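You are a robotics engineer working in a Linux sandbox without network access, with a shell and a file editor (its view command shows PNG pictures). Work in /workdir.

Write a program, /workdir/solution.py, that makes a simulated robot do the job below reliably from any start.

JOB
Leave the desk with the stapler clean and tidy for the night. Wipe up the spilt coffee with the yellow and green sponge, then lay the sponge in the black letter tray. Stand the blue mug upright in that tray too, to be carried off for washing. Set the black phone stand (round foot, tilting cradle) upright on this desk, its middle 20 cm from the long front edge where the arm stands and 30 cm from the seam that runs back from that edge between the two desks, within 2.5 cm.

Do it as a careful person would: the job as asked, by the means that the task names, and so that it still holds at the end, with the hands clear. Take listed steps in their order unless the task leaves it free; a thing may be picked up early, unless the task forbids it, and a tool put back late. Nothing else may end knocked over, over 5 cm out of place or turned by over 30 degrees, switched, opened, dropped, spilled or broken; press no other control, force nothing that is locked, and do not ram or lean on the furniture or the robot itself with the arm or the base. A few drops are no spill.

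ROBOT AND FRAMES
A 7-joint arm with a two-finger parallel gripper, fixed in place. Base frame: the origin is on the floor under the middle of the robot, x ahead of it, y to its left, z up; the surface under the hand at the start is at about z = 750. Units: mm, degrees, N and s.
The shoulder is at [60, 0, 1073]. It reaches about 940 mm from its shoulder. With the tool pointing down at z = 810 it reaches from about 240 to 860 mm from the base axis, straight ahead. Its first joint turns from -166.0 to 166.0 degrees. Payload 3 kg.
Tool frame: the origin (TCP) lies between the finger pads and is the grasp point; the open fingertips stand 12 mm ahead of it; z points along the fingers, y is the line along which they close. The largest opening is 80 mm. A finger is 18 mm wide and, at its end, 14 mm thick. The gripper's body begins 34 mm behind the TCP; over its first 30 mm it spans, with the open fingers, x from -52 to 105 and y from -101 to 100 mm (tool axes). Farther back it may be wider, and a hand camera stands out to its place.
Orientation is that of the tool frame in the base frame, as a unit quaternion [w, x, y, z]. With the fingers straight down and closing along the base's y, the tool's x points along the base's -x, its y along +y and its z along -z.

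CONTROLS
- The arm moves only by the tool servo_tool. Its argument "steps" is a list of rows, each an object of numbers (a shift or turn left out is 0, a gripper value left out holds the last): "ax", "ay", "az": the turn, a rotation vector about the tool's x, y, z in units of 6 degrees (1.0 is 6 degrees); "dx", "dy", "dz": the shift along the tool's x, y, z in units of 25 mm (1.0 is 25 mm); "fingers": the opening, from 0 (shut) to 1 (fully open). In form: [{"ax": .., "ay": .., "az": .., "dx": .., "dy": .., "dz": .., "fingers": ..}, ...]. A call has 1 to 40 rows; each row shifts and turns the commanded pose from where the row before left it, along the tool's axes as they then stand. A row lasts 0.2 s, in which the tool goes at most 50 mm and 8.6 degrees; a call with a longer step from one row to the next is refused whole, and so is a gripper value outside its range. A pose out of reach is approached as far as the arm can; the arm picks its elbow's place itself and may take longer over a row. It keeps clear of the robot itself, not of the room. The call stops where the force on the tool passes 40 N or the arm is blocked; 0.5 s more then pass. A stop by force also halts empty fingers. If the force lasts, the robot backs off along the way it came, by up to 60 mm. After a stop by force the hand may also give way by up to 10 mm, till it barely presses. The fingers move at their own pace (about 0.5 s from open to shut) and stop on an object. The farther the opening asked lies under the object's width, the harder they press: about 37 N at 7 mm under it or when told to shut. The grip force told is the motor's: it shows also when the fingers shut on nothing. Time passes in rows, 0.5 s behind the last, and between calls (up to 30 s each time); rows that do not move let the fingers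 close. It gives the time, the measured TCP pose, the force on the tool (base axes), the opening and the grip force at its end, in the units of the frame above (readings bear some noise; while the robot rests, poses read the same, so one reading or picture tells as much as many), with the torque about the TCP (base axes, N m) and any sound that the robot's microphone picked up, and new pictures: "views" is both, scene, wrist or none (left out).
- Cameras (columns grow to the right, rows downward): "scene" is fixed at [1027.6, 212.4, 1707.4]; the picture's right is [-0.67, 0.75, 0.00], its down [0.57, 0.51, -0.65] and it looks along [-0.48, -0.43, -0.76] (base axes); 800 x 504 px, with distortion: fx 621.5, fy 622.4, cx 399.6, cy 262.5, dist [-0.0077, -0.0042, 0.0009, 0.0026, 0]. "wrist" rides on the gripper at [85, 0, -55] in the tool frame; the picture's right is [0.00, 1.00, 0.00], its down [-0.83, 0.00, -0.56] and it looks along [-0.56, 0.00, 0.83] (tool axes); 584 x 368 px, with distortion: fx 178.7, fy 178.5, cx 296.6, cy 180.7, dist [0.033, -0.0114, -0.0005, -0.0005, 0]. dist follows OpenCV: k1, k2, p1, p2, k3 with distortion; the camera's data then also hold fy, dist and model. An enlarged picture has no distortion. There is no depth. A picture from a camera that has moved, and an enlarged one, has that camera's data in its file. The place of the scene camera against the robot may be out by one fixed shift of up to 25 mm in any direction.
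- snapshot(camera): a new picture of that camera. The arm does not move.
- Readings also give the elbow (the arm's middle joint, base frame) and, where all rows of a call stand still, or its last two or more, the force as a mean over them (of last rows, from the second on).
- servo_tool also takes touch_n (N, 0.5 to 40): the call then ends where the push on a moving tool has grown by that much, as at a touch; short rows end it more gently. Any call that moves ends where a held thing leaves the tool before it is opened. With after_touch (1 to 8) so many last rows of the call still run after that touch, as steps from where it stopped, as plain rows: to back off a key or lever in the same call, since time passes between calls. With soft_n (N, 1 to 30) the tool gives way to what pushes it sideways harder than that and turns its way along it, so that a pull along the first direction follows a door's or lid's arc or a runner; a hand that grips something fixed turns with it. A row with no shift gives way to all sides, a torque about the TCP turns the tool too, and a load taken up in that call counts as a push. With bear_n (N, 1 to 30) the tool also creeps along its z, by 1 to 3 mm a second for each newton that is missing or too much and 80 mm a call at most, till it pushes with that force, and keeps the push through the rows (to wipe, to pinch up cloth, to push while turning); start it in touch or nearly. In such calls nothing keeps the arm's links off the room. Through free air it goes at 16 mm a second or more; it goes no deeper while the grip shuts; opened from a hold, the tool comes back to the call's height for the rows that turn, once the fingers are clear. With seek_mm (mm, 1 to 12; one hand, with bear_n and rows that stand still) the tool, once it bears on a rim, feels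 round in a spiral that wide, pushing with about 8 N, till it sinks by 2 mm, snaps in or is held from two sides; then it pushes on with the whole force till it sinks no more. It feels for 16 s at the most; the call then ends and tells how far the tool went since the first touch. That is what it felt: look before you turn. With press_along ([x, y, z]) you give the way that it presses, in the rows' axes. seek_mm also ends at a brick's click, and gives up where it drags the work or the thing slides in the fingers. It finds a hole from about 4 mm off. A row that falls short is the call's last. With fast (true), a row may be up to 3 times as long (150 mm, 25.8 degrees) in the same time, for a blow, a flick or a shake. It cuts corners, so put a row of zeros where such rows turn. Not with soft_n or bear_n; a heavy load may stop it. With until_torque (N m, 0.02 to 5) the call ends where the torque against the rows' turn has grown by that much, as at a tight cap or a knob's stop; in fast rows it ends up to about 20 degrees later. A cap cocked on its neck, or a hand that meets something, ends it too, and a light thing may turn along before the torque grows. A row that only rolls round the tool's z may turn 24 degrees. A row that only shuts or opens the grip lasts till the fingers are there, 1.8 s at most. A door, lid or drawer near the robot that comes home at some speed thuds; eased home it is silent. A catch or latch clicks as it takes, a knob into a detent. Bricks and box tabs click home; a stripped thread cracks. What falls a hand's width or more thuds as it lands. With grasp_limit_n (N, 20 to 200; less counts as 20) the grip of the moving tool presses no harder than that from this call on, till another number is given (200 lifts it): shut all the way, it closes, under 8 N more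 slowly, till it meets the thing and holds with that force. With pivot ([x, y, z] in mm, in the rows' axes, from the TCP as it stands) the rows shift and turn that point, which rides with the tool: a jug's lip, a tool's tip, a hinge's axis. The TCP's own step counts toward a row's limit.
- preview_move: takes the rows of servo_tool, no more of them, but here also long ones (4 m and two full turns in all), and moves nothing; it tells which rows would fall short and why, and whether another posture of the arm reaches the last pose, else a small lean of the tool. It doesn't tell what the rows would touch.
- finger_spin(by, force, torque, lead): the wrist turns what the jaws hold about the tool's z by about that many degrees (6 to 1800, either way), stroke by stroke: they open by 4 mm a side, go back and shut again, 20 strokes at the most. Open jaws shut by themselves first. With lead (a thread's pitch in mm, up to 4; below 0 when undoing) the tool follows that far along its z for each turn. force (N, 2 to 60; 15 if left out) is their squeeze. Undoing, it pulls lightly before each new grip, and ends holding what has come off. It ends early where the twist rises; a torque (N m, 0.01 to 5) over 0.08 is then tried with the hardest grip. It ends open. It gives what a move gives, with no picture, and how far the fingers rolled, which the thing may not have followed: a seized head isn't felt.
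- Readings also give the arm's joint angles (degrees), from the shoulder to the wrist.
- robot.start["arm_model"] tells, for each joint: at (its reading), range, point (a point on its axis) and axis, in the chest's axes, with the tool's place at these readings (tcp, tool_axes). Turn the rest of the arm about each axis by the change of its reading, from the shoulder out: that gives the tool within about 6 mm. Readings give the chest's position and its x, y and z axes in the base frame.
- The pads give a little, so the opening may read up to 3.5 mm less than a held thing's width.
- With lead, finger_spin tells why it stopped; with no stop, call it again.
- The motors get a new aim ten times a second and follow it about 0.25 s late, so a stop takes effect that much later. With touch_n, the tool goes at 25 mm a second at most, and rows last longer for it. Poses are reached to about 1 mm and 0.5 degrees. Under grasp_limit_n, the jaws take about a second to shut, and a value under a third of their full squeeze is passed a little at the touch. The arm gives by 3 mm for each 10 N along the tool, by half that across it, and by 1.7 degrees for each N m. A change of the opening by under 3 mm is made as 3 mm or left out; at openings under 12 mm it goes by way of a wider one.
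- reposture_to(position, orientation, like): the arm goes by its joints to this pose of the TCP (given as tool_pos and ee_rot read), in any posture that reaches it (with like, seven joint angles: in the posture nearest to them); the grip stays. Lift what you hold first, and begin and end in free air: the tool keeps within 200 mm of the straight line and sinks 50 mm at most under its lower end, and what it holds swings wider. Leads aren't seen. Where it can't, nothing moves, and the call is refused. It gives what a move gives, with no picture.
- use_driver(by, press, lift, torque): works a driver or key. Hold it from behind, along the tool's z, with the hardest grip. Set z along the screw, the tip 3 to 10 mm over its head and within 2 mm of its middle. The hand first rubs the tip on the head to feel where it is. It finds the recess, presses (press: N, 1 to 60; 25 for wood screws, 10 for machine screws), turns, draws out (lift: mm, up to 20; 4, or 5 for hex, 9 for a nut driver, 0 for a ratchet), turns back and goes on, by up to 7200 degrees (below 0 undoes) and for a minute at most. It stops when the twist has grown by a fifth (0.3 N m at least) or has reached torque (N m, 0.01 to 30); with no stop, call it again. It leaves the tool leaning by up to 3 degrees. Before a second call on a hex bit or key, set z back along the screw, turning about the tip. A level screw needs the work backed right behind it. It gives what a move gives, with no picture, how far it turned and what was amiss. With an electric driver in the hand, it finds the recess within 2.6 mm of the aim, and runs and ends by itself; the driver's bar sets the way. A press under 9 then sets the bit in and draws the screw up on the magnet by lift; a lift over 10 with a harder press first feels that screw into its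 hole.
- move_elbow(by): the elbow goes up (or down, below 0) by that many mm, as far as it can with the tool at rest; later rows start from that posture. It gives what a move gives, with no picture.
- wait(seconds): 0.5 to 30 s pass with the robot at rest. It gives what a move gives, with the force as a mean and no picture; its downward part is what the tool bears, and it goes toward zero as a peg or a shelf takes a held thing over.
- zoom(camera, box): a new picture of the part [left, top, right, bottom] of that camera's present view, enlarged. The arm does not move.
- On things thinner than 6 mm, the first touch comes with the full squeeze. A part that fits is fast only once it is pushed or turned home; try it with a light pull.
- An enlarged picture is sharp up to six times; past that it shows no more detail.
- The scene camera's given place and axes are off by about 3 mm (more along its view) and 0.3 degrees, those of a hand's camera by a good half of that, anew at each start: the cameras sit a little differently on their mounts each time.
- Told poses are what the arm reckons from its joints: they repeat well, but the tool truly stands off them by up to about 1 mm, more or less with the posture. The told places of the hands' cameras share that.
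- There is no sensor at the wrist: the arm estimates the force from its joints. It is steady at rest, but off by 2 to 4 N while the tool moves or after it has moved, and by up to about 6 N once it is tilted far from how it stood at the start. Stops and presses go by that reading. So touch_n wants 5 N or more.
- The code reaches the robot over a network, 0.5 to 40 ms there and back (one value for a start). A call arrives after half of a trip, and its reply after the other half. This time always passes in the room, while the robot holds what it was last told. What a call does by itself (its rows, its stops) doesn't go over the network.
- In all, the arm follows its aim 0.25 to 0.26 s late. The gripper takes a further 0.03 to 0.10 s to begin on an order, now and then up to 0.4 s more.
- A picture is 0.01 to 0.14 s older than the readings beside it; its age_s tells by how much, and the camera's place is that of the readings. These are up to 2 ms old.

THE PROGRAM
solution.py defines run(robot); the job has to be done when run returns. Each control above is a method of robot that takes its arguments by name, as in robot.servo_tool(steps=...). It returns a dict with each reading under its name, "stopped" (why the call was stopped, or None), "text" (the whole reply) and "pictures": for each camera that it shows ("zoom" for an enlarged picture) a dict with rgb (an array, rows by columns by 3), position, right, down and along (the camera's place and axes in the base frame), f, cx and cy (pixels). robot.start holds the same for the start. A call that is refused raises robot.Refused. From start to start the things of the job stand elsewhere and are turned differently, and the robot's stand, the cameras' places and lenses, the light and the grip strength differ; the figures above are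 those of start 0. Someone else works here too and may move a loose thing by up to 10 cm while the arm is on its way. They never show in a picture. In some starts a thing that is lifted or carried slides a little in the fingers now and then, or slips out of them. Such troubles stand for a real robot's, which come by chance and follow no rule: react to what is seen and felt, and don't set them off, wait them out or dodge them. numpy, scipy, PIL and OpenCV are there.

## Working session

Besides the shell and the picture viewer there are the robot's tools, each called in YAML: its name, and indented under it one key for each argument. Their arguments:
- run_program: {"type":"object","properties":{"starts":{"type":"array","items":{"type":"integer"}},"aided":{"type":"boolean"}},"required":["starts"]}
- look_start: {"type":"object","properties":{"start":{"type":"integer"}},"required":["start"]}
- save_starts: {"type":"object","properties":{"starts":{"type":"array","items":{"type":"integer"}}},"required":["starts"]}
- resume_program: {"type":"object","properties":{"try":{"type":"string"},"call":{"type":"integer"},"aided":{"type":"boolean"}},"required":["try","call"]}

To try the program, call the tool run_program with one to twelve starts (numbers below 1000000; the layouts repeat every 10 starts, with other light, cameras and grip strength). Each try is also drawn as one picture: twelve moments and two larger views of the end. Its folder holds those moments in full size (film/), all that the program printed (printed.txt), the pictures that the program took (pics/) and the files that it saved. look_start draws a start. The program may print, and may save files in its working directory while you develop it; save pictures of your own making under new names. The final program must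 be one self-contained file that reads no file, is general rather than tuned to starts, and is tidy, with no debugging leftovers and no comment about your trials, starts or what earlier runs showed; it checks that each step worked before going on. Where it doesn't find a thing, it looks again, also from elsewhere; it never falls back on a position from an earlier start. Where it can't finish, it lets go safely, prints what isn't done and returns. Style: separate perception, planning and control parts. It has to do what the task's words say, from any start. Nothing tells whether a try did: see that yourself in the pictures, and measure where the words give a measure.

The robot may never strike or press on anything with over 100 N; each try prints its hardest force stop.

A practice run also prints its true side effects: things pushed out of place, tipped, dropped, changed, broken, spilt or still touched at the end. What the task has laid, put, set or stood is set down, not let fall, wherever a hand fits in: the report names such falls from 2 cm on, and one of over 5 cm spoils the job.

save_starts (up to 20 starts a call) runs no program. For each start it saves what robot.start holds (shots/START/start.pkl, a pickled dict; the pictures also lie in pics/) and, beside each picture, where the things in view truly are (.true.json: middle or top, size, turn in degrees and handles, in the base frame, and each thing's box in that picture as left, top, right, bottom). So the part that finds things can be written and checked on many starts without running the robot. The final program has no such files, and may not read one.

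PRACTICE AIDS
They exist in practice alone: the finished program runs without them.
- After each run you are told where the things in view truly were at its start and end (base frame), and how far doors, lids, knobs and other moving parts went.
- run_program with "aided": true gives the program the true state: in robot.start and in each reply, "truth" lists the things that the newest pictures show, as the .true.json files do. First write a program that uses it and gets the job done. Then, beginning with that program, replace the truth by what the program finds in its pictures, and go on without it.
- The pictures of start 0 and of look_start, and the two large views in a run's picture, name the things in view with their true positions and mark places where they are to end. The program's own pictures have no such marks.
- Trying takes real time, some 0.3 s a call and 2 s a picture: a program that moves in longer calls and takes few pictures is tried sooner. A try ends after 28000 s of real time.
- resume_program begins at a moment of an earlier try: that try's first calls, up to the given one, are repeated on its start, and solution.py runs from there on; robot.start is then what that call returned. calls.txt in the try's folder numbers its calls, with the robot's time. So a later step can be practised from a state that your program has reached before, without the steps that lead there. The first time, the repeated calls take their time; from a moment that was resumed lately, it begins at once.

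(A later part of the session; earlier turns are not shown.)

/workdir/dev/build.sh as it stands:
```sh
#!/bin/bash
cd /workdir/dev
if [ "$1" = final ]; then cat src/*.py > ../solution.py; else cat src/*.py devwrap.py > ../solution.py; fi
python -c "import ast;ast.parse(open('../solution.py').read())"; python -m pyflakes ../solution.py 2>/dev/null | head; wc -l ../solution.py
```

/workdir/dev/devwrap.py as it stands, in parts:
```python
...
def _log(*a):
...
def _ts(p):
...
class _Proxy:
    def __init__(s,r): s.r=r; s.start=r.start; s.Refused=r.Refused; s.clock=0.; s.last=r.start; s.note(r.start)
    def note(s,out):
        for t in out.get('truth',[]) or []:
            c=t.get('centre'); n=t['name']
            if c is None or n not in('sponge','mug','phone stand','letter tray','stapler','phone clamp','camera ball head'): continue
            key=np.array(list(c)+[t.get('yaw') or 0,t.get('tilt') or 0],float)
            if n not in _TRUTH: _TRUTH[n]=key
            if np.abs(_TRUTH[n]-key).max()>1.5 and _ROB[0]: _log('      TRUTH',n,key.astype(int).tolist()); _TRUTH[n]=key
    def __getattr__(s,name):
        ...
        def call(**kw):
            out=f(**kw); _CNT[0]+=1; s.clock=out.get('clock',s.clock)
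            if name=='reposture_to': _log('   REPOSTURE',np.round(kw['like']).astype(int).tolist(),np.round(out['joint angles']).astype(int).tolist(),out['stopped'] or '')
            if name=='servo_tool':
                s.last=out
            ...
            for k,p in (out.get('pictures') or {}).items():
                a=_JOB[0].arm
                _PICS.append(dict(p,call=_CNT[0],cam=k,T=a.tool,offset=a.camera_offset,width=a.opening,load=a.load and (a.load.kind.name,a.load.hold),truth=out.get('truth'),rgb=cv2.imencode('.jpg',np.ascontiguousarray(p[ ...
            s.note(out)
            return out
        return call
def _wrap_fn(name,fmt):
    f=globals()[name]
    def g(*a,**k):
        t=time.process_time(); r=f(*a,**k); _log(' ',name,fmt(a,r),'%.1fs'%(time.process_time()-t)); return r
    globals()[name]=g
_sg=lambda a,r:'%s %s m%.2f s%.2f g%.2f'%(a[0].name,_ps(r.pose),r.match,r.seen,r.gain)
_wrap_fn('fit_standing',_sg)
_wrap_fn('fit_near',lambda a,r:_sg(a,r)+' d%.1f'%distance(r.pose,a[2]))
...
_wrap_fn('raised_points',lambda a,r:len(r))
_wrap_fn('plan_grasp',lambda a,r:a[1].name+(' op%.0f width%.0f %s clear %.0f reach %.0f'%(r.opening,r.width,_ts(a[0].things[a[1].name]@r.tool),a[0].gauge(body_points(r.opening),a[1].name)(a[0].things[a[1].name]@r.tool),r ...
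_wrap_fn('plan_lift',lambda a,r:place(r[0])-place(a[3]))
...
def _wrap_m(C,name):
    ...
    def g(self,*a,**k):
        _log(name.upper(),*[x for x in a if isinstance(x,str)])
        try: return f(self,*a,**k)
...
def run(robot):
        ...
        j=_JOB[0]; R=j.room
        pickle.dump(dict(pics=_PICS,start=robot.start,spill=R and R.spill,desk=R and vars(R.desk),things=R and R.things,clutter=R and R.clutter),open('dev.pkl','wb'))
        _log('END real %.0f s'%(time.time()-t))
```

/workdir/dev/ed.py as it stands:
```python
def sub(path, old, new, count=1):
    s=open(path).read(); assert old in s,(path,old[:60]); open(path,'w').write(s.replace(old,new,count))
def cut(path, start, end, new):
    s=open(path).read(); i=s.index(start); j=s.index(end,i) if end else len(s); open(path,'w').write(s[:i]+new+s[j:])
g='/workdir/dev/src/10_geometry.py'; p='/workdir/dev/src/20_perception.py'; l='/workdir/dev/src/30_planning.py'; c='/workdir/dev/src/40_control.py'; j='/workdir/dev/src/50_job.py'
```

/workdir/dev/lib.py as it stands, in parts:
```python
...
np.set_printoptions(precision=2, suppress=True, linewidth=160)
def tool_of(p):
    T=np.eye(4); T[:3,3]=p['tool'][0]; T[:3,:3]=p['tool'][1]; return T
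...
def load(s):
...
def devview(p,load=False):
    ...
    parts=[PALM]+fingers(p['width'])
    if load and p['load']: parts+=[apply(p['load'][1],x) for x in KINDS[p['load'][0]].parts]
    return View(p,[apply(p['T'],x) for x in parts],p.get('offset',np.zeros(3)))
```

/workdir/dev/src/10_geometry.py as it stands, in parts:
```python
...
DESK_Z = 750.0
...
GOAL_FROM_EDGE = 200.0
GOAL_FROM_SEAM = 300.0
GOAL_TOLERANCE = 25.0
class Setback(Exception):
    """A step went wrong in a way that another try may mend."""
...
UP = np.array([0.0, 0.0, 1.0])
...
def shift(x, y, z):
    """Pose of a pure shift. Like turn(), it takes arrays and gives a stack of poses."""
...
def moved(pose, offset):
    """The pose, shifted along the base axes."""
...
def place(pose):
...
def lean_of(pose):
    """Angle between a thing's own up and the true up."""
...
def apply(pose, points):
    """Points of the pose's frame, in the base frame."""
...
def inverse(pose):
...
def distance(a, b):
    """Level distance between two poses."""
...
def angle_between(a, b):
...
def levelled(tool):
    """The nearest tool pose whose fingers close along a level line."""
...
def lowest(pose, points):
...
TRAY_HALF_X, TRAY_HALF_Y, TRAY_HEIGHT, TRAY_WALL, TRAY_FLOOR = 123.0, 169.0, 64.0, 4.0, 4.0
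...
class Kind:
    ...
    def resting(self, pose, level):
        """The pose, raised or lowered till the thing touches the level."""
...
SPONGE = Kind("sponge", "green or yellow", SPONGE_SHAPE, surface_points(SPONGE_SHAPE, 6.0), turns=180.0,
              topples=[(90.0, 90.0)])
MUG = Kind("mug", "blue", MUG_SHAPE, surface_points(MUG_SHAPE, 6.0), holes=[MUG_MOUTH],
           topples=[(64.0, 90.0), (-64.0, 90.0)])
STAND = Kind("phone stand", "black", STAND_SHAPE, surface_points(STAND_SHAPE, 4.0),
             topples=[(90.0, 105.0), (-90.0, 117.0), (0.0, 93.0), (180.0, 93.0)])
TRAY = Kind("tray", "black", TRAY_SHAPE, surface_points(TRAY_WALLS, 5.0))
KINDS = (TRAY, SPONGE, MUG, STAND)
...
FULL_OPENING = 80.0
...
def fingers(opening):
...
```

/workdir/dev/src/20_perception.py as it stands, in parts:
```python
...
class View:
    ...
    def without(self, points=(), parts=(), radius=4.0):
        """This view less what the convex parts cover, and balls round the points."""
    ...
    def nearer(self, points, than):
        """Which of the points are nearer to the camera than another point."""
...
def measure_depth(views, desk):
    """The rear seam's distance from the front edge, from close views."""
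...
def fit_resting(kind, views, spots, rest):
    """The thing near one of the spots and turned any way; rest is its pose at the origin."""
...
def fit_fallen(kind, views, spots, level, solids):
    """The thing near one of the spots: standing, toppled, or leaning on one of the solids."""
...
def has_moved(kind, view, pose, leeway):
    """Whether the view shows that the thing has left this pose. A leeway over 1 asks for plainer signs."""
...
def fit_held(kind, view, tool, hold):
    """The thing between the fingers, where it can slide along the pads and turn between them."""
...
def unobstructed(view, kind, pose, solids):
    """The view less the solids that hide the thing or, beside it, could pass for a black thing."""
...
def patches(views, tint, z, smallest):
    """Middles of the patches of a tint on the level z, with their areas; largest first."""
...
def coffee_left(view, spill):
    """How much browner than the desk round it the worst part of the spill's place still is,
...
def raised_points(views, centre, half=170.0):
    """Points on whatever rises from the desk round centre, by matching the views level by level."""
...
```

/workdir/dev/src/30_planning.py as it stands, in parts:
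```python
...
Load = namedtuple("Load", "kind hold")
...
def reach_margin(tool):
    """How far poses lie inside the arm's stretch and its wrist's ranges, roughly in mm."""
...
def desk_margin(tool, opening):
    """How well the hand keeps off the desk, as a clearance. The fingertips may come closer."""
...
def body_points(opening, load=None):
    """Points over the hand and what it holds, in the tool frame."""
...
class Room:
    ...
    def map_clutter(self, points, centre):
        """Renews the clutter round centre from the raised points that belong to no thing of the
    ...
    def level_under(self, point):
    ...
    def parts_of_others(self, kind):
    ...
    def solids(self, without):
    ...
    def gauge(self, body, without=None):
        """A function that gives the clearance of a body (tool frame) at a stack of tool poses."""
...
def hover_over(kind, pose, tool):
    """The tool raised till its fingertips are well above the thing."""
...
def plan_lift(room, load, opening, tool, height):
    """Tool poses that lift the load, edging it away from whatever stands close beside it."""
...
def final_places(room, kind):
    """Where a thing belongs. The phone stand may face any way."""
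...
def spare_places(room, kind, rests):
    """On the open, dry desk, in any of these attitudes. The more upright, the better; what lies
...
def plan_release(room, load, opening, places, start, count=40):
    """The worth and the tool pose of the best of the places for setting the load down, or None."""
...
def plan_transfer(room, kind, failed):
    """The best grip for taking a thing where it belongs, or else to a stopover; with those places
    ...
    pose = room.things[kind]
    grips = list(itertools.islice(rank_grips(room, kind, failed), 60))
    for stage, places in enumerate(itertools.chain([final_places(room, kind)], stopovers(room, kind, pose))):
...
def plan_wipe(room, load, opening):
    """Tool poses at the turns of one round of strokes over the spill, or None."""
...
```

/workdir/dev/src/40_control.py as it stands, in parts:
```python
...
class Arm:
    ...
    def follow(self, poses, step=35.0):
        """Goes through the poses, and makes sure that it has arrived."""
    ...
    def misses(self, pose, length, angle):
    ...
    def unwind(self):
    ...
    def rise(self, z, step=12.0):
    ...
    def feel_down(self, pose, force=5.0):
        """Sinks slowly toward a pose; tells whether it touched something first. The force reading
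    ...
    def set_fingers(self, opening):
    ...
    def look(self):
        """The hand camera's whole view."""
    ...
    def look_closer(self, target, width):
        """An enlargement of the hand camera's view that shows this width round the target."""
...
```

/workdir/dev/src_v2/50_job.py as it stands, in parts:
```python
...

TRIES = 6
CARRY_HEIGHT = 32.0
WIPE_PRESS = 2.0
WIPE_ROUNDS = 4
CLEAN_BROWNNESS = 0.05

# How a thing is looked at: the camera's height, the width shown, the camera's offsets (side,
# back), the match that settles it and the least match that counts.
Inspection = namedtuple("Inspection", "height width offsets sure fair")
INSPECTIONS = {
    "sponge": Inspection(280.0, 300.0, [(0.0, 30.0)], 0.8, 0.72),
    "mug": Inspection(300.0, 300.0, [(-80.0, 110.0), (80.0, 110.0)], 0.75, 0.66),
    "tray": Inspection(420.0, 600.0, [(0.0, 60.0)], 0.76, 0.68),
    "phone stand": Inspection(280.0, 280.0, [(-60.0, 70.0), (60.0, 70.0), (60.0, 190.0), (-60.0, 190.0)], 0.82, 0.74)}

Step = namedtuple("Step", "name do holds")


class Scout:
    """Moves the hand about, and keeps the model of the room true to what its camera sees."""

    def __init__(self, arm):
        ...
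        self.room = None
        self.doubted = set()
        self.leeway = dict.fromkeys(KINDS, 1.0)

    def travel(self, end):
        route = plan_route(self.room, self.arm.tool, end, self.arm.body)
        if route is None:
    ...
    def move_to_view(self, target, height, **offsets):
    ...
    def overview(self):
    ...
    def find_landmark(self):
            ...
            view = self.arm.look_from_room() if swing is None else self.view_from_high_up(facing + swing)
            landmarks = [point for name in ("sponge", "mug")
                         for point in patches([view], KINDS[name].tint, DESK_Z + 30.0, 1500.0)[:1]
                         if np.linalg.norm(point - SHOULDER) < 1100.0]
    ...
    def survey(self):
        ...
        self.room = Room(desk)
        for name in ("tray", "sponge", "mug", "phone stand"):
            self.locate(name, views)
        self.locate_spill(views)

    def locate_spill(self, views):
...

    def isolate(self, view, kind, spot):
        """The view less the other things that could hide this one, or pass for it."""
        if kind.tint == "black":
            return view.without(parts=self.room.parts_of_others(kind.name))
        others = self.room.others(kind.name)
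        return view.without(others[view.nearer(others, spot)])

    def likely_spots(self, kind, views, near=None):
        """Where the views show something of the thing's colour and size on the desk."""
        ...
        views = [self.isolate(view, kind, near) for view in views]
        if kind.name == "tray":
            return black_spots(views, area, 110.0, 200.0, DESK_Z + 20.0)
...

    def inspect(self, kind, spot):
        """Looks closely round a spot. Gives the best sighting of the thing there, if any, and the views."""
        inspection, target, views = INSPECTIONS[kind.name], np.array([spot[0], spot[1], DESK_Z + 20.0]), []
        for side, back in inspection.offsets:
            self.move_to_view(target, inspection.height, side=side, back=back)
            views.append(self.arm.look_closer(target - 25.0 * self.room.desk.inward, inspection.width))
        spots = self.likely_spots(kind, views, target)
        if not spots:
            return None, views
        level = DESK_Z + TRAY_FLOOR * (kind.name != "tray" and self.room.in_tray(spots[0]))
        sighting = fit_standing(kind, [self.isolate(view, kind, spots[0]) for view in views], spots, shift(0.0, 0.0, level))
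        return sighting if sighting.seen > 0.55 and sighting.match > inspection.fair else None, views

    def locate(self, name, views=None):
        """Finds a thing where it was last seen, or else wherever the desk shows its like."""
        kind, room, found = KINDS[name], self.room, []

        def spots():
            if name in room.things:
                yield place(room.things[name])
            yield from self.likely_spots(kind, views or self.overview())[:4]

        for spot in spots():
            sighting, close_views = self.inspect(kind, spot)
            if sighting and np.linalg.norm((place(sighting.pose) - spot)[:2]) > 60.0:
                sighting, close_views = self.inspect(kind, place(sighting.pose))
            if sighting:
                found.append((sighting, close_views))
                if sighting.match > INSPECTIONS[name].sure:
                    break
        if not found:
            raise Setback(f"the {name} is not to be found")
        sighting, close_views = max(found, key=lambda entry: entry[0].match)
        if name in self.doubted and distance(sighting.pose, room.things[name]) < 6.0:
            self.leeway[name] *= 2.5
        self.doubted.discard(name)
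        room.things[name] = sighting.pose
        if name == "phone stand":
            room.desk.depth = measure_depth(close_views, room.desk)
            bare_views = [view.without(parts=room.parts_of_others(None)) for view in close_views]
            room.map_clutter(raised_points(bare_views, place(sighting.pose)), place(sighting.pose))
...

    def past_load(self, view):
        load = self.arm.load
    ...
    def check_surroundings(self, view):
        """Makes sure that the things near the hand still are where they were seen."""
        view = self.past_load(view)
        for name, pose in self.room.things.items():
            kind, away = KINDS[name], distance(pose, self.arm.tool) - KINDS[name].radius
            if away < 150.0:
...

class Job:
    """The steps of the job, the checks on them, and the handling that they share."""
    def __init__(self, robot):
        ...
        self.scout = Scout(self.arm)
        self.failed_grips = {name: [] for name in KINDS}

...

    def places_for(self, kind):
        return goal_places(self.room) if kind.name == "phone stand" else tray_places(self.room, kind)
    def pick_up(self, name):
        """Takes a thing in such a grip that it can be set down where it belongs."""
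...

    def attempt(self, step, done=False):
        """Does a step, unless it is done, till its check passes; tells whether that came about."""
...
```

```bash
cd /workdir/dev; python - <<'E'
from ed import *
sub(l,'failed), 60))','failed), 150))')
cut(j,'TRIES = 6','class Scout:','''TRIES = 6
CARRY_HEIGHT = 25.0
WIPE_PRESS = 2.0
WIPE_ROUNDS = 4
CLEAN_BROWNNESS = 0.05
UPRIGHT_LEAN = 8.0

# How a thing is looked at: the camera's height, the width shown, the camera's offsets (side,
# back), the match that settles it and the least match that counts.
Inspection = namedtuple("Inspection", "height width offsets sure fair")
INSPECTIONS = {
    SPONGE: Inspection(280.0, 300.0, [(0.0, 30.0)], 0.8, 0.72),
    MUG: Inspection(300.0, 300.0, [(-80.0, 110.0), (80.0, 110.0)], 0.75, 0.66),
    TRAY: Inspection(420.0, 600.0, [(0.0, 60.0)], 0.76, 0.68),
    STAND: Inspection(280.0, 280.0, [(-60.0, 70.0), (60.0, 70.0), (60.0, 190.0), (-60.0, 190.0)], 0.82, 0.74)}

Step = namedtuple("Step", "name do holds")


''')
sub(j,'''        self.doubted = set()
        self.leeway''','''        self.doubted = set()   # things that may have been moved
        self.upset = set()     # things that may no longer stand upright
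        self.leeway''')
sub(j,'plan_route(self.room, self.arm.tool, end, self.arm.body)','plan_route(self.room, self.arm.tool, end, self.arm.opening, self.arm.load)')
sub(j,'''[point for name in ("sponge", "mug")
                         for point in patches([view], KINDS[name].tint,''','''[point for kind in (SPONGE, MUG)
                         for point in patches([view], kind.tint,''')
sub(j,'''        for name in ("tray", "sponge", "mug", "phone stand"):
            self.locate(name, views)
        self.locate_spill(views)
''','''        for kind in KINDS:
            with contextlib.suppress(Setback):
                self.locate(kind, views)
        with contextlib.suppress(Setback):
            self.locate_spill(views)
''')
cut(j,'    def isolate(','    def likely_spots','''    def isolate(self, view, kind, spot):
        """The view less the other things that could hide this one, or pass for it."""
        if kind.tint == "black":
            return view.without(self.room.lookalikes, self.room.parts_of_others(kind), radius=22.0)
        others = self.room.others(kind)
        return view.without(others[view.nearer(others, spot)])

''')
sub(j,'if kind.name == "tray":','if kind is TRAY:')
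cut(j,'    def inspect(','    def past_load','''    def inspect(self, kind, spot):
        """Looks closely round a spot. Gives the best sighting of the thing there, if any, and the views."""
        inspection, target, views = INSPECTIONS[kind], np.array([spot[0], spot[1], DESK_Z + 20.0]), []
        for side, back in inspection.offsets:
            self.move_to_view(target, inspection.height, side=side, back=back)
            views.append(self.arm.look_closer(target - 25.0 * self.room.desk.inward, inspection.width))
        spots = self.likely_spots(kind, views, target)
        if not spots:
            return None, views
        level = DESK_Z if kind is TRAY else self.room.level_under(spots[0])
        isolated = [self.isolate(view, kind, spots[0]) for view in views]
        if kind in self.upset:
            sighting = fit_fallen(kind, isolated, spots[:3], level, self.room.clutter)
        else:
            sighting = fit_resting(kind, isolated, spots, shift(0.0, 0.0, level))
        return sighting if sighting.seen > 0.5 and sighting.match > inspection.fair else None, views

    def locate(self, kind, views=None):
        """Finds a thing where it was last seen, or else wherever the desk shows its like."""
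        room, found, doubted = self.room, [], kind in self.doubted
        self.doubted.discard(kind)

        def spots():
            if kind in room.things:
                yield kind.middle(room.things[kind])
            yield from self.likely_spots(kind, views or self.overview())[:4]

        for spot in spots():
            sighting, close_views = self.inspect(kind, spot)
            if sighting and np.linalg.norm((kind.middle(sighting.pose) - spot)[:2]) > 60.0:
                sighting, close_views = self.inspect(kind, kind.middle(sighting.pose))
            if sighting:
                found.append((sighting, close_views))
                if sighting.match > INSPECTIONS[kind].sure:
                    break
        if not found:
            self.upset |= {kind} & set(room.things)
            raise Setback(f"the {kind.name} is not to be found")
        sighting, close_views = max(found, key=lambda entry: entry[0].match)
        before, room.things[kind] = room.things.get(kind), sighting.pose
        if doubted and distance(sighting.pose, before) < 6.0:
            self.leeway[kind] *= 2.5
        if kind is STAND:
            self.map_round_stand(close_views, first_time=before is None)
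        return sighting.pose

    def map_round_stand(self, views, first_time):
        """The stand is among other things and near the partition, so these are measured closely."""
        room, middle = self.room, STAND.middle(self.room.things[STAND])
        if first_time:
            spots = np.reshape(self.likely_spots(STAND, views, middle), (-1, 3))
            room.lookalikes = spots[np.linalg.norm((spots - middle)[:, :2], axis=1) > 58.0] + 8.0 * UP
        room.desk.depth = measure_depth(views, room.desk)
        bare_views = [view.without(parts=room.parts_of_others(None)) for view in views]
        room.map_clutter(raised_points(bare_views, middle), middle)

''')
cut(j,'        for name, pose in self.room.things.items():\n            kind, away','class Job:','''        for kind, pose in self.room.things.items():
            away = distance(pose, self.arm.tool) - kind.radius
            if away < 150.0:
                clear_view = unobstructed(view, kind, pose, self.room.solids(kind))
                if has_moved(kind, clear_view, pose, self.leeway[kind] * max(1.0, away / 40.0)):
                    self.doubted.add(kind)
        if self.doubted:
            raise Setback(" and ".join(f"the {kind.name}" for kind in KINDS if kind in self.doubted) + " may have been moved")


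''')
sub(j,'{name: [] for name in KINDS}','{kind: [] for kind in KINDS}')
cut(j,'    def places_for(','    def attempt(','''    def pick_up(self, kind):
        """Takes a thing in such a grip that it can be set down where it belongs, or at least on
        its way there. Gives those places, and whether they are the final ones."""
        arm, scout = self.arm, self.scout
        for other in KINDS:
            if other is not kind and (other in scout.doubted or (other is TRAY and kind is not STAND)):
                scout.locate(other)
        pose = scout.locate(kind)
        plan = plan_transfer(self.room, kind, self.failed_grips[kind])
        if plan is None:
            raise Setback(f"there is no way to take the {kind.name}")
        grip, places, final = plan
        grasp = levelled(pose @ grip.tool)
        arm.set_fingers(grip.opening)
        scout.travel(hover_over(kind, pose, grasp))
        scout.check_surroundings(arm.look())
        self.close_on(kind, grip, grasp)
        arm.follow(plan_lift(self.room, arm.load, arm.opening, arm.tool, CARRY_HEIGHT), 8.0)
        self.update_hold(arm.look())
        return places, final

    def close_on(self, kind, grip, grasp):
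        """Lowers the open fingers round a thing and shuts them on it."""
        arm = self.arm
        self.scout.upset.add(kind)
        if arm.feel_down(grasp, 7.0) and arm.misses(grasp, 4.0, 3.0):
            self.failed_grips[kind].append(grip)
            raise Setback(f"the hand met something on its way down to the {kind.name}")
        self.scout.check_surroundings(arm.look())
        arm.set_fingers(grip.closed)
        if abs(arm.opening - grip.width) > 5.0 or not arm.is_gripping:
            self.failed_grips[kind].append(grip)
            arm.set_fingers(grip.opening)
            raise Setback(f"the fingers did not get the {kind.name}")
        arm.load = Load(kind, grip.hold)
        del self.room.things[kind]

    def update_hold(self, view):
        """Measures how a rigid thing now sits between the fingers; tells whether it has slid."""
        arm, (kind, hold) = self.arm, self.arm.load
        if kind is SPONGE:
            return False
        pose = arm.tool @ hold
        sighting = fit_held(kind, unobstructed(view, kind, pose, self.room.solids(kind)), arm.tool, hold)
        slid = np.linalg.norm(place(sighting.pose) - place(pose)) > 5.0 or angle_between(sighting.pose, pose) > 5.0
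        if slid and sighting.match > 0.8 and sighting.seen > 0.5 and sighting.gain > 0.04:
            arm.load = Load(kind, inverse(arm.tool) @ sighting.pose)
            return True
        return False

    def set_down(self, places, watchful=True):
        """Carries the load to the best of the places, lowers it till it stands, and lets go."""
        arm, kind = self.arm, self.arm.load.kind
        for _ in range(3):
            plan = plan_release(self.room, arm.load, self.opening_to_let_go(), places, arm.tool)
            if plan is None:
                raise Setback(f"there is no place for the {kind.name}")
            release = plan[1]
            in_tray = self.room.in_tray(place(release @ arm.load.hold))
            self.scout.travel(moved(release, (TRAY_HEIGHT + 18.0 if in_tray else CARRY_HEIGHT) * UP))
            view = arm.look()
            if not self.update_hold(view):
                break
        if watchful:
            self.scout.check_surroundings(view)
        if not arm.feel_down(moved(release, -12.0 * UP)):
            raise Setback(f"the {kind.name} found nothing to stand on")
        if place(arm.tool)[2] - place(release)[2] > 20.0:
            self.scout.doubted |= {TRAY} & set(self.room.things)
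            raise Setback(f"the {kind.name} met something on its way down")
        if lean_of(arm.tool @ arm.load.hold) < UPRIGHT_LEAN:
            self.scout.upset.discard(kind)
        self.let_go()

    def opening_to_let_go(self):
        return FULL_OPENING if self.arm.load.kind is SPONGE else min(self.arm.opening + 30.0, FULL_OPENING)

    def let_go(self):
        arm, kind = self.arm, self.arm.load.kind
        pose = arm.tool @ arm.load.hold
        arm.set_fingers(self.opening_to_let_go())
        arm.load = None
        self.room.things[kind] = pose = kind.resting(pose, self.room.level_under(kind.middle(pose)))
        arm.rise(place(hover_over(kind, pose, arm.tool))[2])

    def free_hand(self):
        """After a setback: sets down what the hand still holds, and lifts the hand clear."""
        arm = self.arm
        if arm.load and arm.is_gripping:
            try:
                kind, pose = arm.load.kind, arm.tool @ arm.load.hold
                arm.rise(place(arm.tool)[2] + 10.0)
                self.set_down(spare_places(self.room, kind, [np.eye(4), pose]), watchful=False)
            except Setback:
                if arm.load and arm.is_gripping:
                    arm.feel_down(moved(arm.tool, (DESK_Z - place(arm.tool)[2]) * UP))
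        if arm.load:
            self.let_go()
        arm.rise(DESK_Z + 140.0)

    # ---- The steps and their checks ----------------------------------------------------

    def wipe_up(self):
        arm = self.arm
        if not len(self.room.spill):
            self.scout.locate_spill(self.scout.overview())
        self.pick_up(SPONGE)
        strokes = plan_wipe(self.room, arm.load, arm.opening)
        if strokes is None:
            raise Setback("there is no room to wipe")
        self.scout.travel(moved(strokes[0], CARRY_HEIGHT * UP))
        arm.unwind()
        self.scout.check_surroundings(arm.look())
        for _ in range(WIPE_ROUNDS):
            if not arm.feel_down(moved(strokes[0], -10.0 * UP)):
                raise Setback("the sponge did not meet the desk")
            pressed = moved(strokes, (place(arm.tool)[2] - WIPE_PRESS - place(strokes[0])[2]) * UP)
            if lowest(pressed[0], np.vstack(fingers(arm.opening))) < DESK_Z + 2.5:
                raise Setback("the sponge has slid up between the fingers")
            arm.follow(pressed, 16.0)
            arm.rise(place(arm.tool)[2] + 12.0)
            strokes = strokes[::-1]

    def desk_is_clean(self):
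        spill = self.room.spill
        self.scout.move_to_view(spill.mean(0), 185.0, back=20.0, aim=24.0)
        brownness, seen = coffee_left(self.scout.past_load(self.arm.look()), spill)
        return brownness < CLEAN_BROWNNESS and seen > 0.8

    def put_away(self, kind):
        for _ in range(3):
            places, final = (final_places(self.room, kind), True) if self.arm.load else self.pick_up(kind)
            self.set_down(places)
            if final:
                return

    def is_in_tray(self, kind):
        if self.arm.load:
            return False
        self.scout.locate(TRAY)
        pose = self.scout.locate(kind)
        return self.room.in_tray(apply(pose, kind.corners)) and (kind is SPONGE or lean_of(pose) < UPRIGHT_LEAN)

    def stand_is_in_place(self):
        pose, goal = self.scout.locate(STAND), self.room.desk.point(GOAL_FROM_EDGE, GOAL_FROM_SEAM)
        return np.linalg.norm(place(pose) - goal) < GOAL_TOLERANCE / 2 and lean_of(pose) < UPRIGHT_LEAN

    def steps(self):
        steps = [Step("wipe up the coffee", self.wipe_up, self.desk_is_clean)]
        steps += [Step(f"put the {kind.name} in the tray", functools.partial(self.put_away, kind),
                       functools.partial(self.is_in_tray, kind)) for kind in (SPONGE, MUG)]
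        return steps + [Step("set the phone stand at its place", functools.partial(self.put_away, STAND),
                             self.stand_is_in_place)]

''')
s=open('devwrap.py').read()
s=s.replace("_wrap_fn('fit_standing',_sg)","_wrap_fn('fit_resting',_sg)\n_wrap_fn('fit_leaning',_sg)\n_wrap_fn('fit_fallen',_sg)")
i=s.index("_wrap_fn('plan_grasp'"); k=s.index('\n',i)
s=s[:i]+'''def _pt(a,r):
    if not r: return a[1].name+' NONE'
    g=r[0]; T=levelled(a[0].things[a[1]]@g.tool)
    return a[1].name+' op%.0f width%.0f %s clear %.0f desk %.0f reach %.0f final %s'%(g.opening,g.width,_ts(T),a[0].gauge(body_points(g.opening),a[1])(T),desk_margin(T,g.opening),reach_margin(T),r[2])
_wrap_fn('plan_transfer',_pt)
def _route(a,r):
    if r is None: return None
    low=lowest(r,body_points(a[3],a[4]))-750
    return 'n%d len%.0f low %s'%(len(r),np.linalg.norm(np.diff(place(r),axis=0),axis=1).sum(),np.round(low[::3]).astype(int).tolist())
_pr=plan_route
def plan_route(*a):
    t=time.process_time(); r=_pr(*a)
    if a[4] or r is None: _log('  route',_route(a,r),'%.1fs'%(time.process_time()-t))
    return r'''+s[k:]
s=s.replace("*[x for x in a if isinstance(x,str)]","*[x.name for x in a if isinstance(x,Kind)]")
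s=s.replace("things=R and R.things","things=R and {k.name:v for k,v in R.things.items()},lookalikes=R and R.lookalikes")
s=s.replace("            s.note(out)\n            return out","""            s.note(out)
            ld=_JOB[0].arm.load
            if ld and name=='servo_tool':
                for t in out.get('truth') or []:
                    if t['name']==ld.kind.name and ld.kind is not SPONGE:
                        T=shift(*np.array(out['tool_pos'],float)); T[:3,:3]=Rotation.from_quat(np.roll(out['ee_rot'],-1)).as_matrix()
                        rel=apply(inverse(T),np.array([t['centre']],float))[0]
                        if s.rel is None or np.abs(rel-s.rel).max()>3: _log('      REL' if s.rel is None else '      SLID',rel,t.get('tilt')); s.rel=rel
            if not ld: s.rel=None
            return out""")
s=s.replace("s.clock=0.;","s.clock=0.; s.rel=None;")
s=s.replace("if c is None or n not in","if c is None or (_JOB[0] and _JOB[0].arm.load and _JOB[0].arm.load.kind.name==n) or n not in")
open('devwrap.py','w').write(s)
s=open('lib.py').read()
s=s.replace("KINDS[p['load'][0]]","K[p['load'][0]]").replace("def tool_of","K={k.name:k for k in KINDS}\ndef tool_of")
open('lib.py','w').write(s)
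E
./build.sh; grep -n 'KINDS\[\|"phone stand"\|"tray"\|"mug"\|"sponge"' src/*.py
```

```text
1847 ../solution.py
src/10_geometry.py:225:SPONGE = Kind("sponge", "green or yellow", SPONGE_SHAPE, surface_points(SPONGE_SHAPE, 6.0), turns=180.0,
src/10_geometry.py:227:MUG = Kind("mug", "blue", MUG_SHAPE, surface_points(MUG_SHAPE, 6.0), holes=[MUG_MOUTH],
src/10_geometry.py:229:STAND = Kind("phone stand", "black", STAND_SHAPE, surface_points(STAND_SHAPE, 4.0),
src/10_geometry.py:231:TRAY = Kind("tray", "black", TRAY_SHAPE, surface_points(TRAY_WALLS, 5.0))
```

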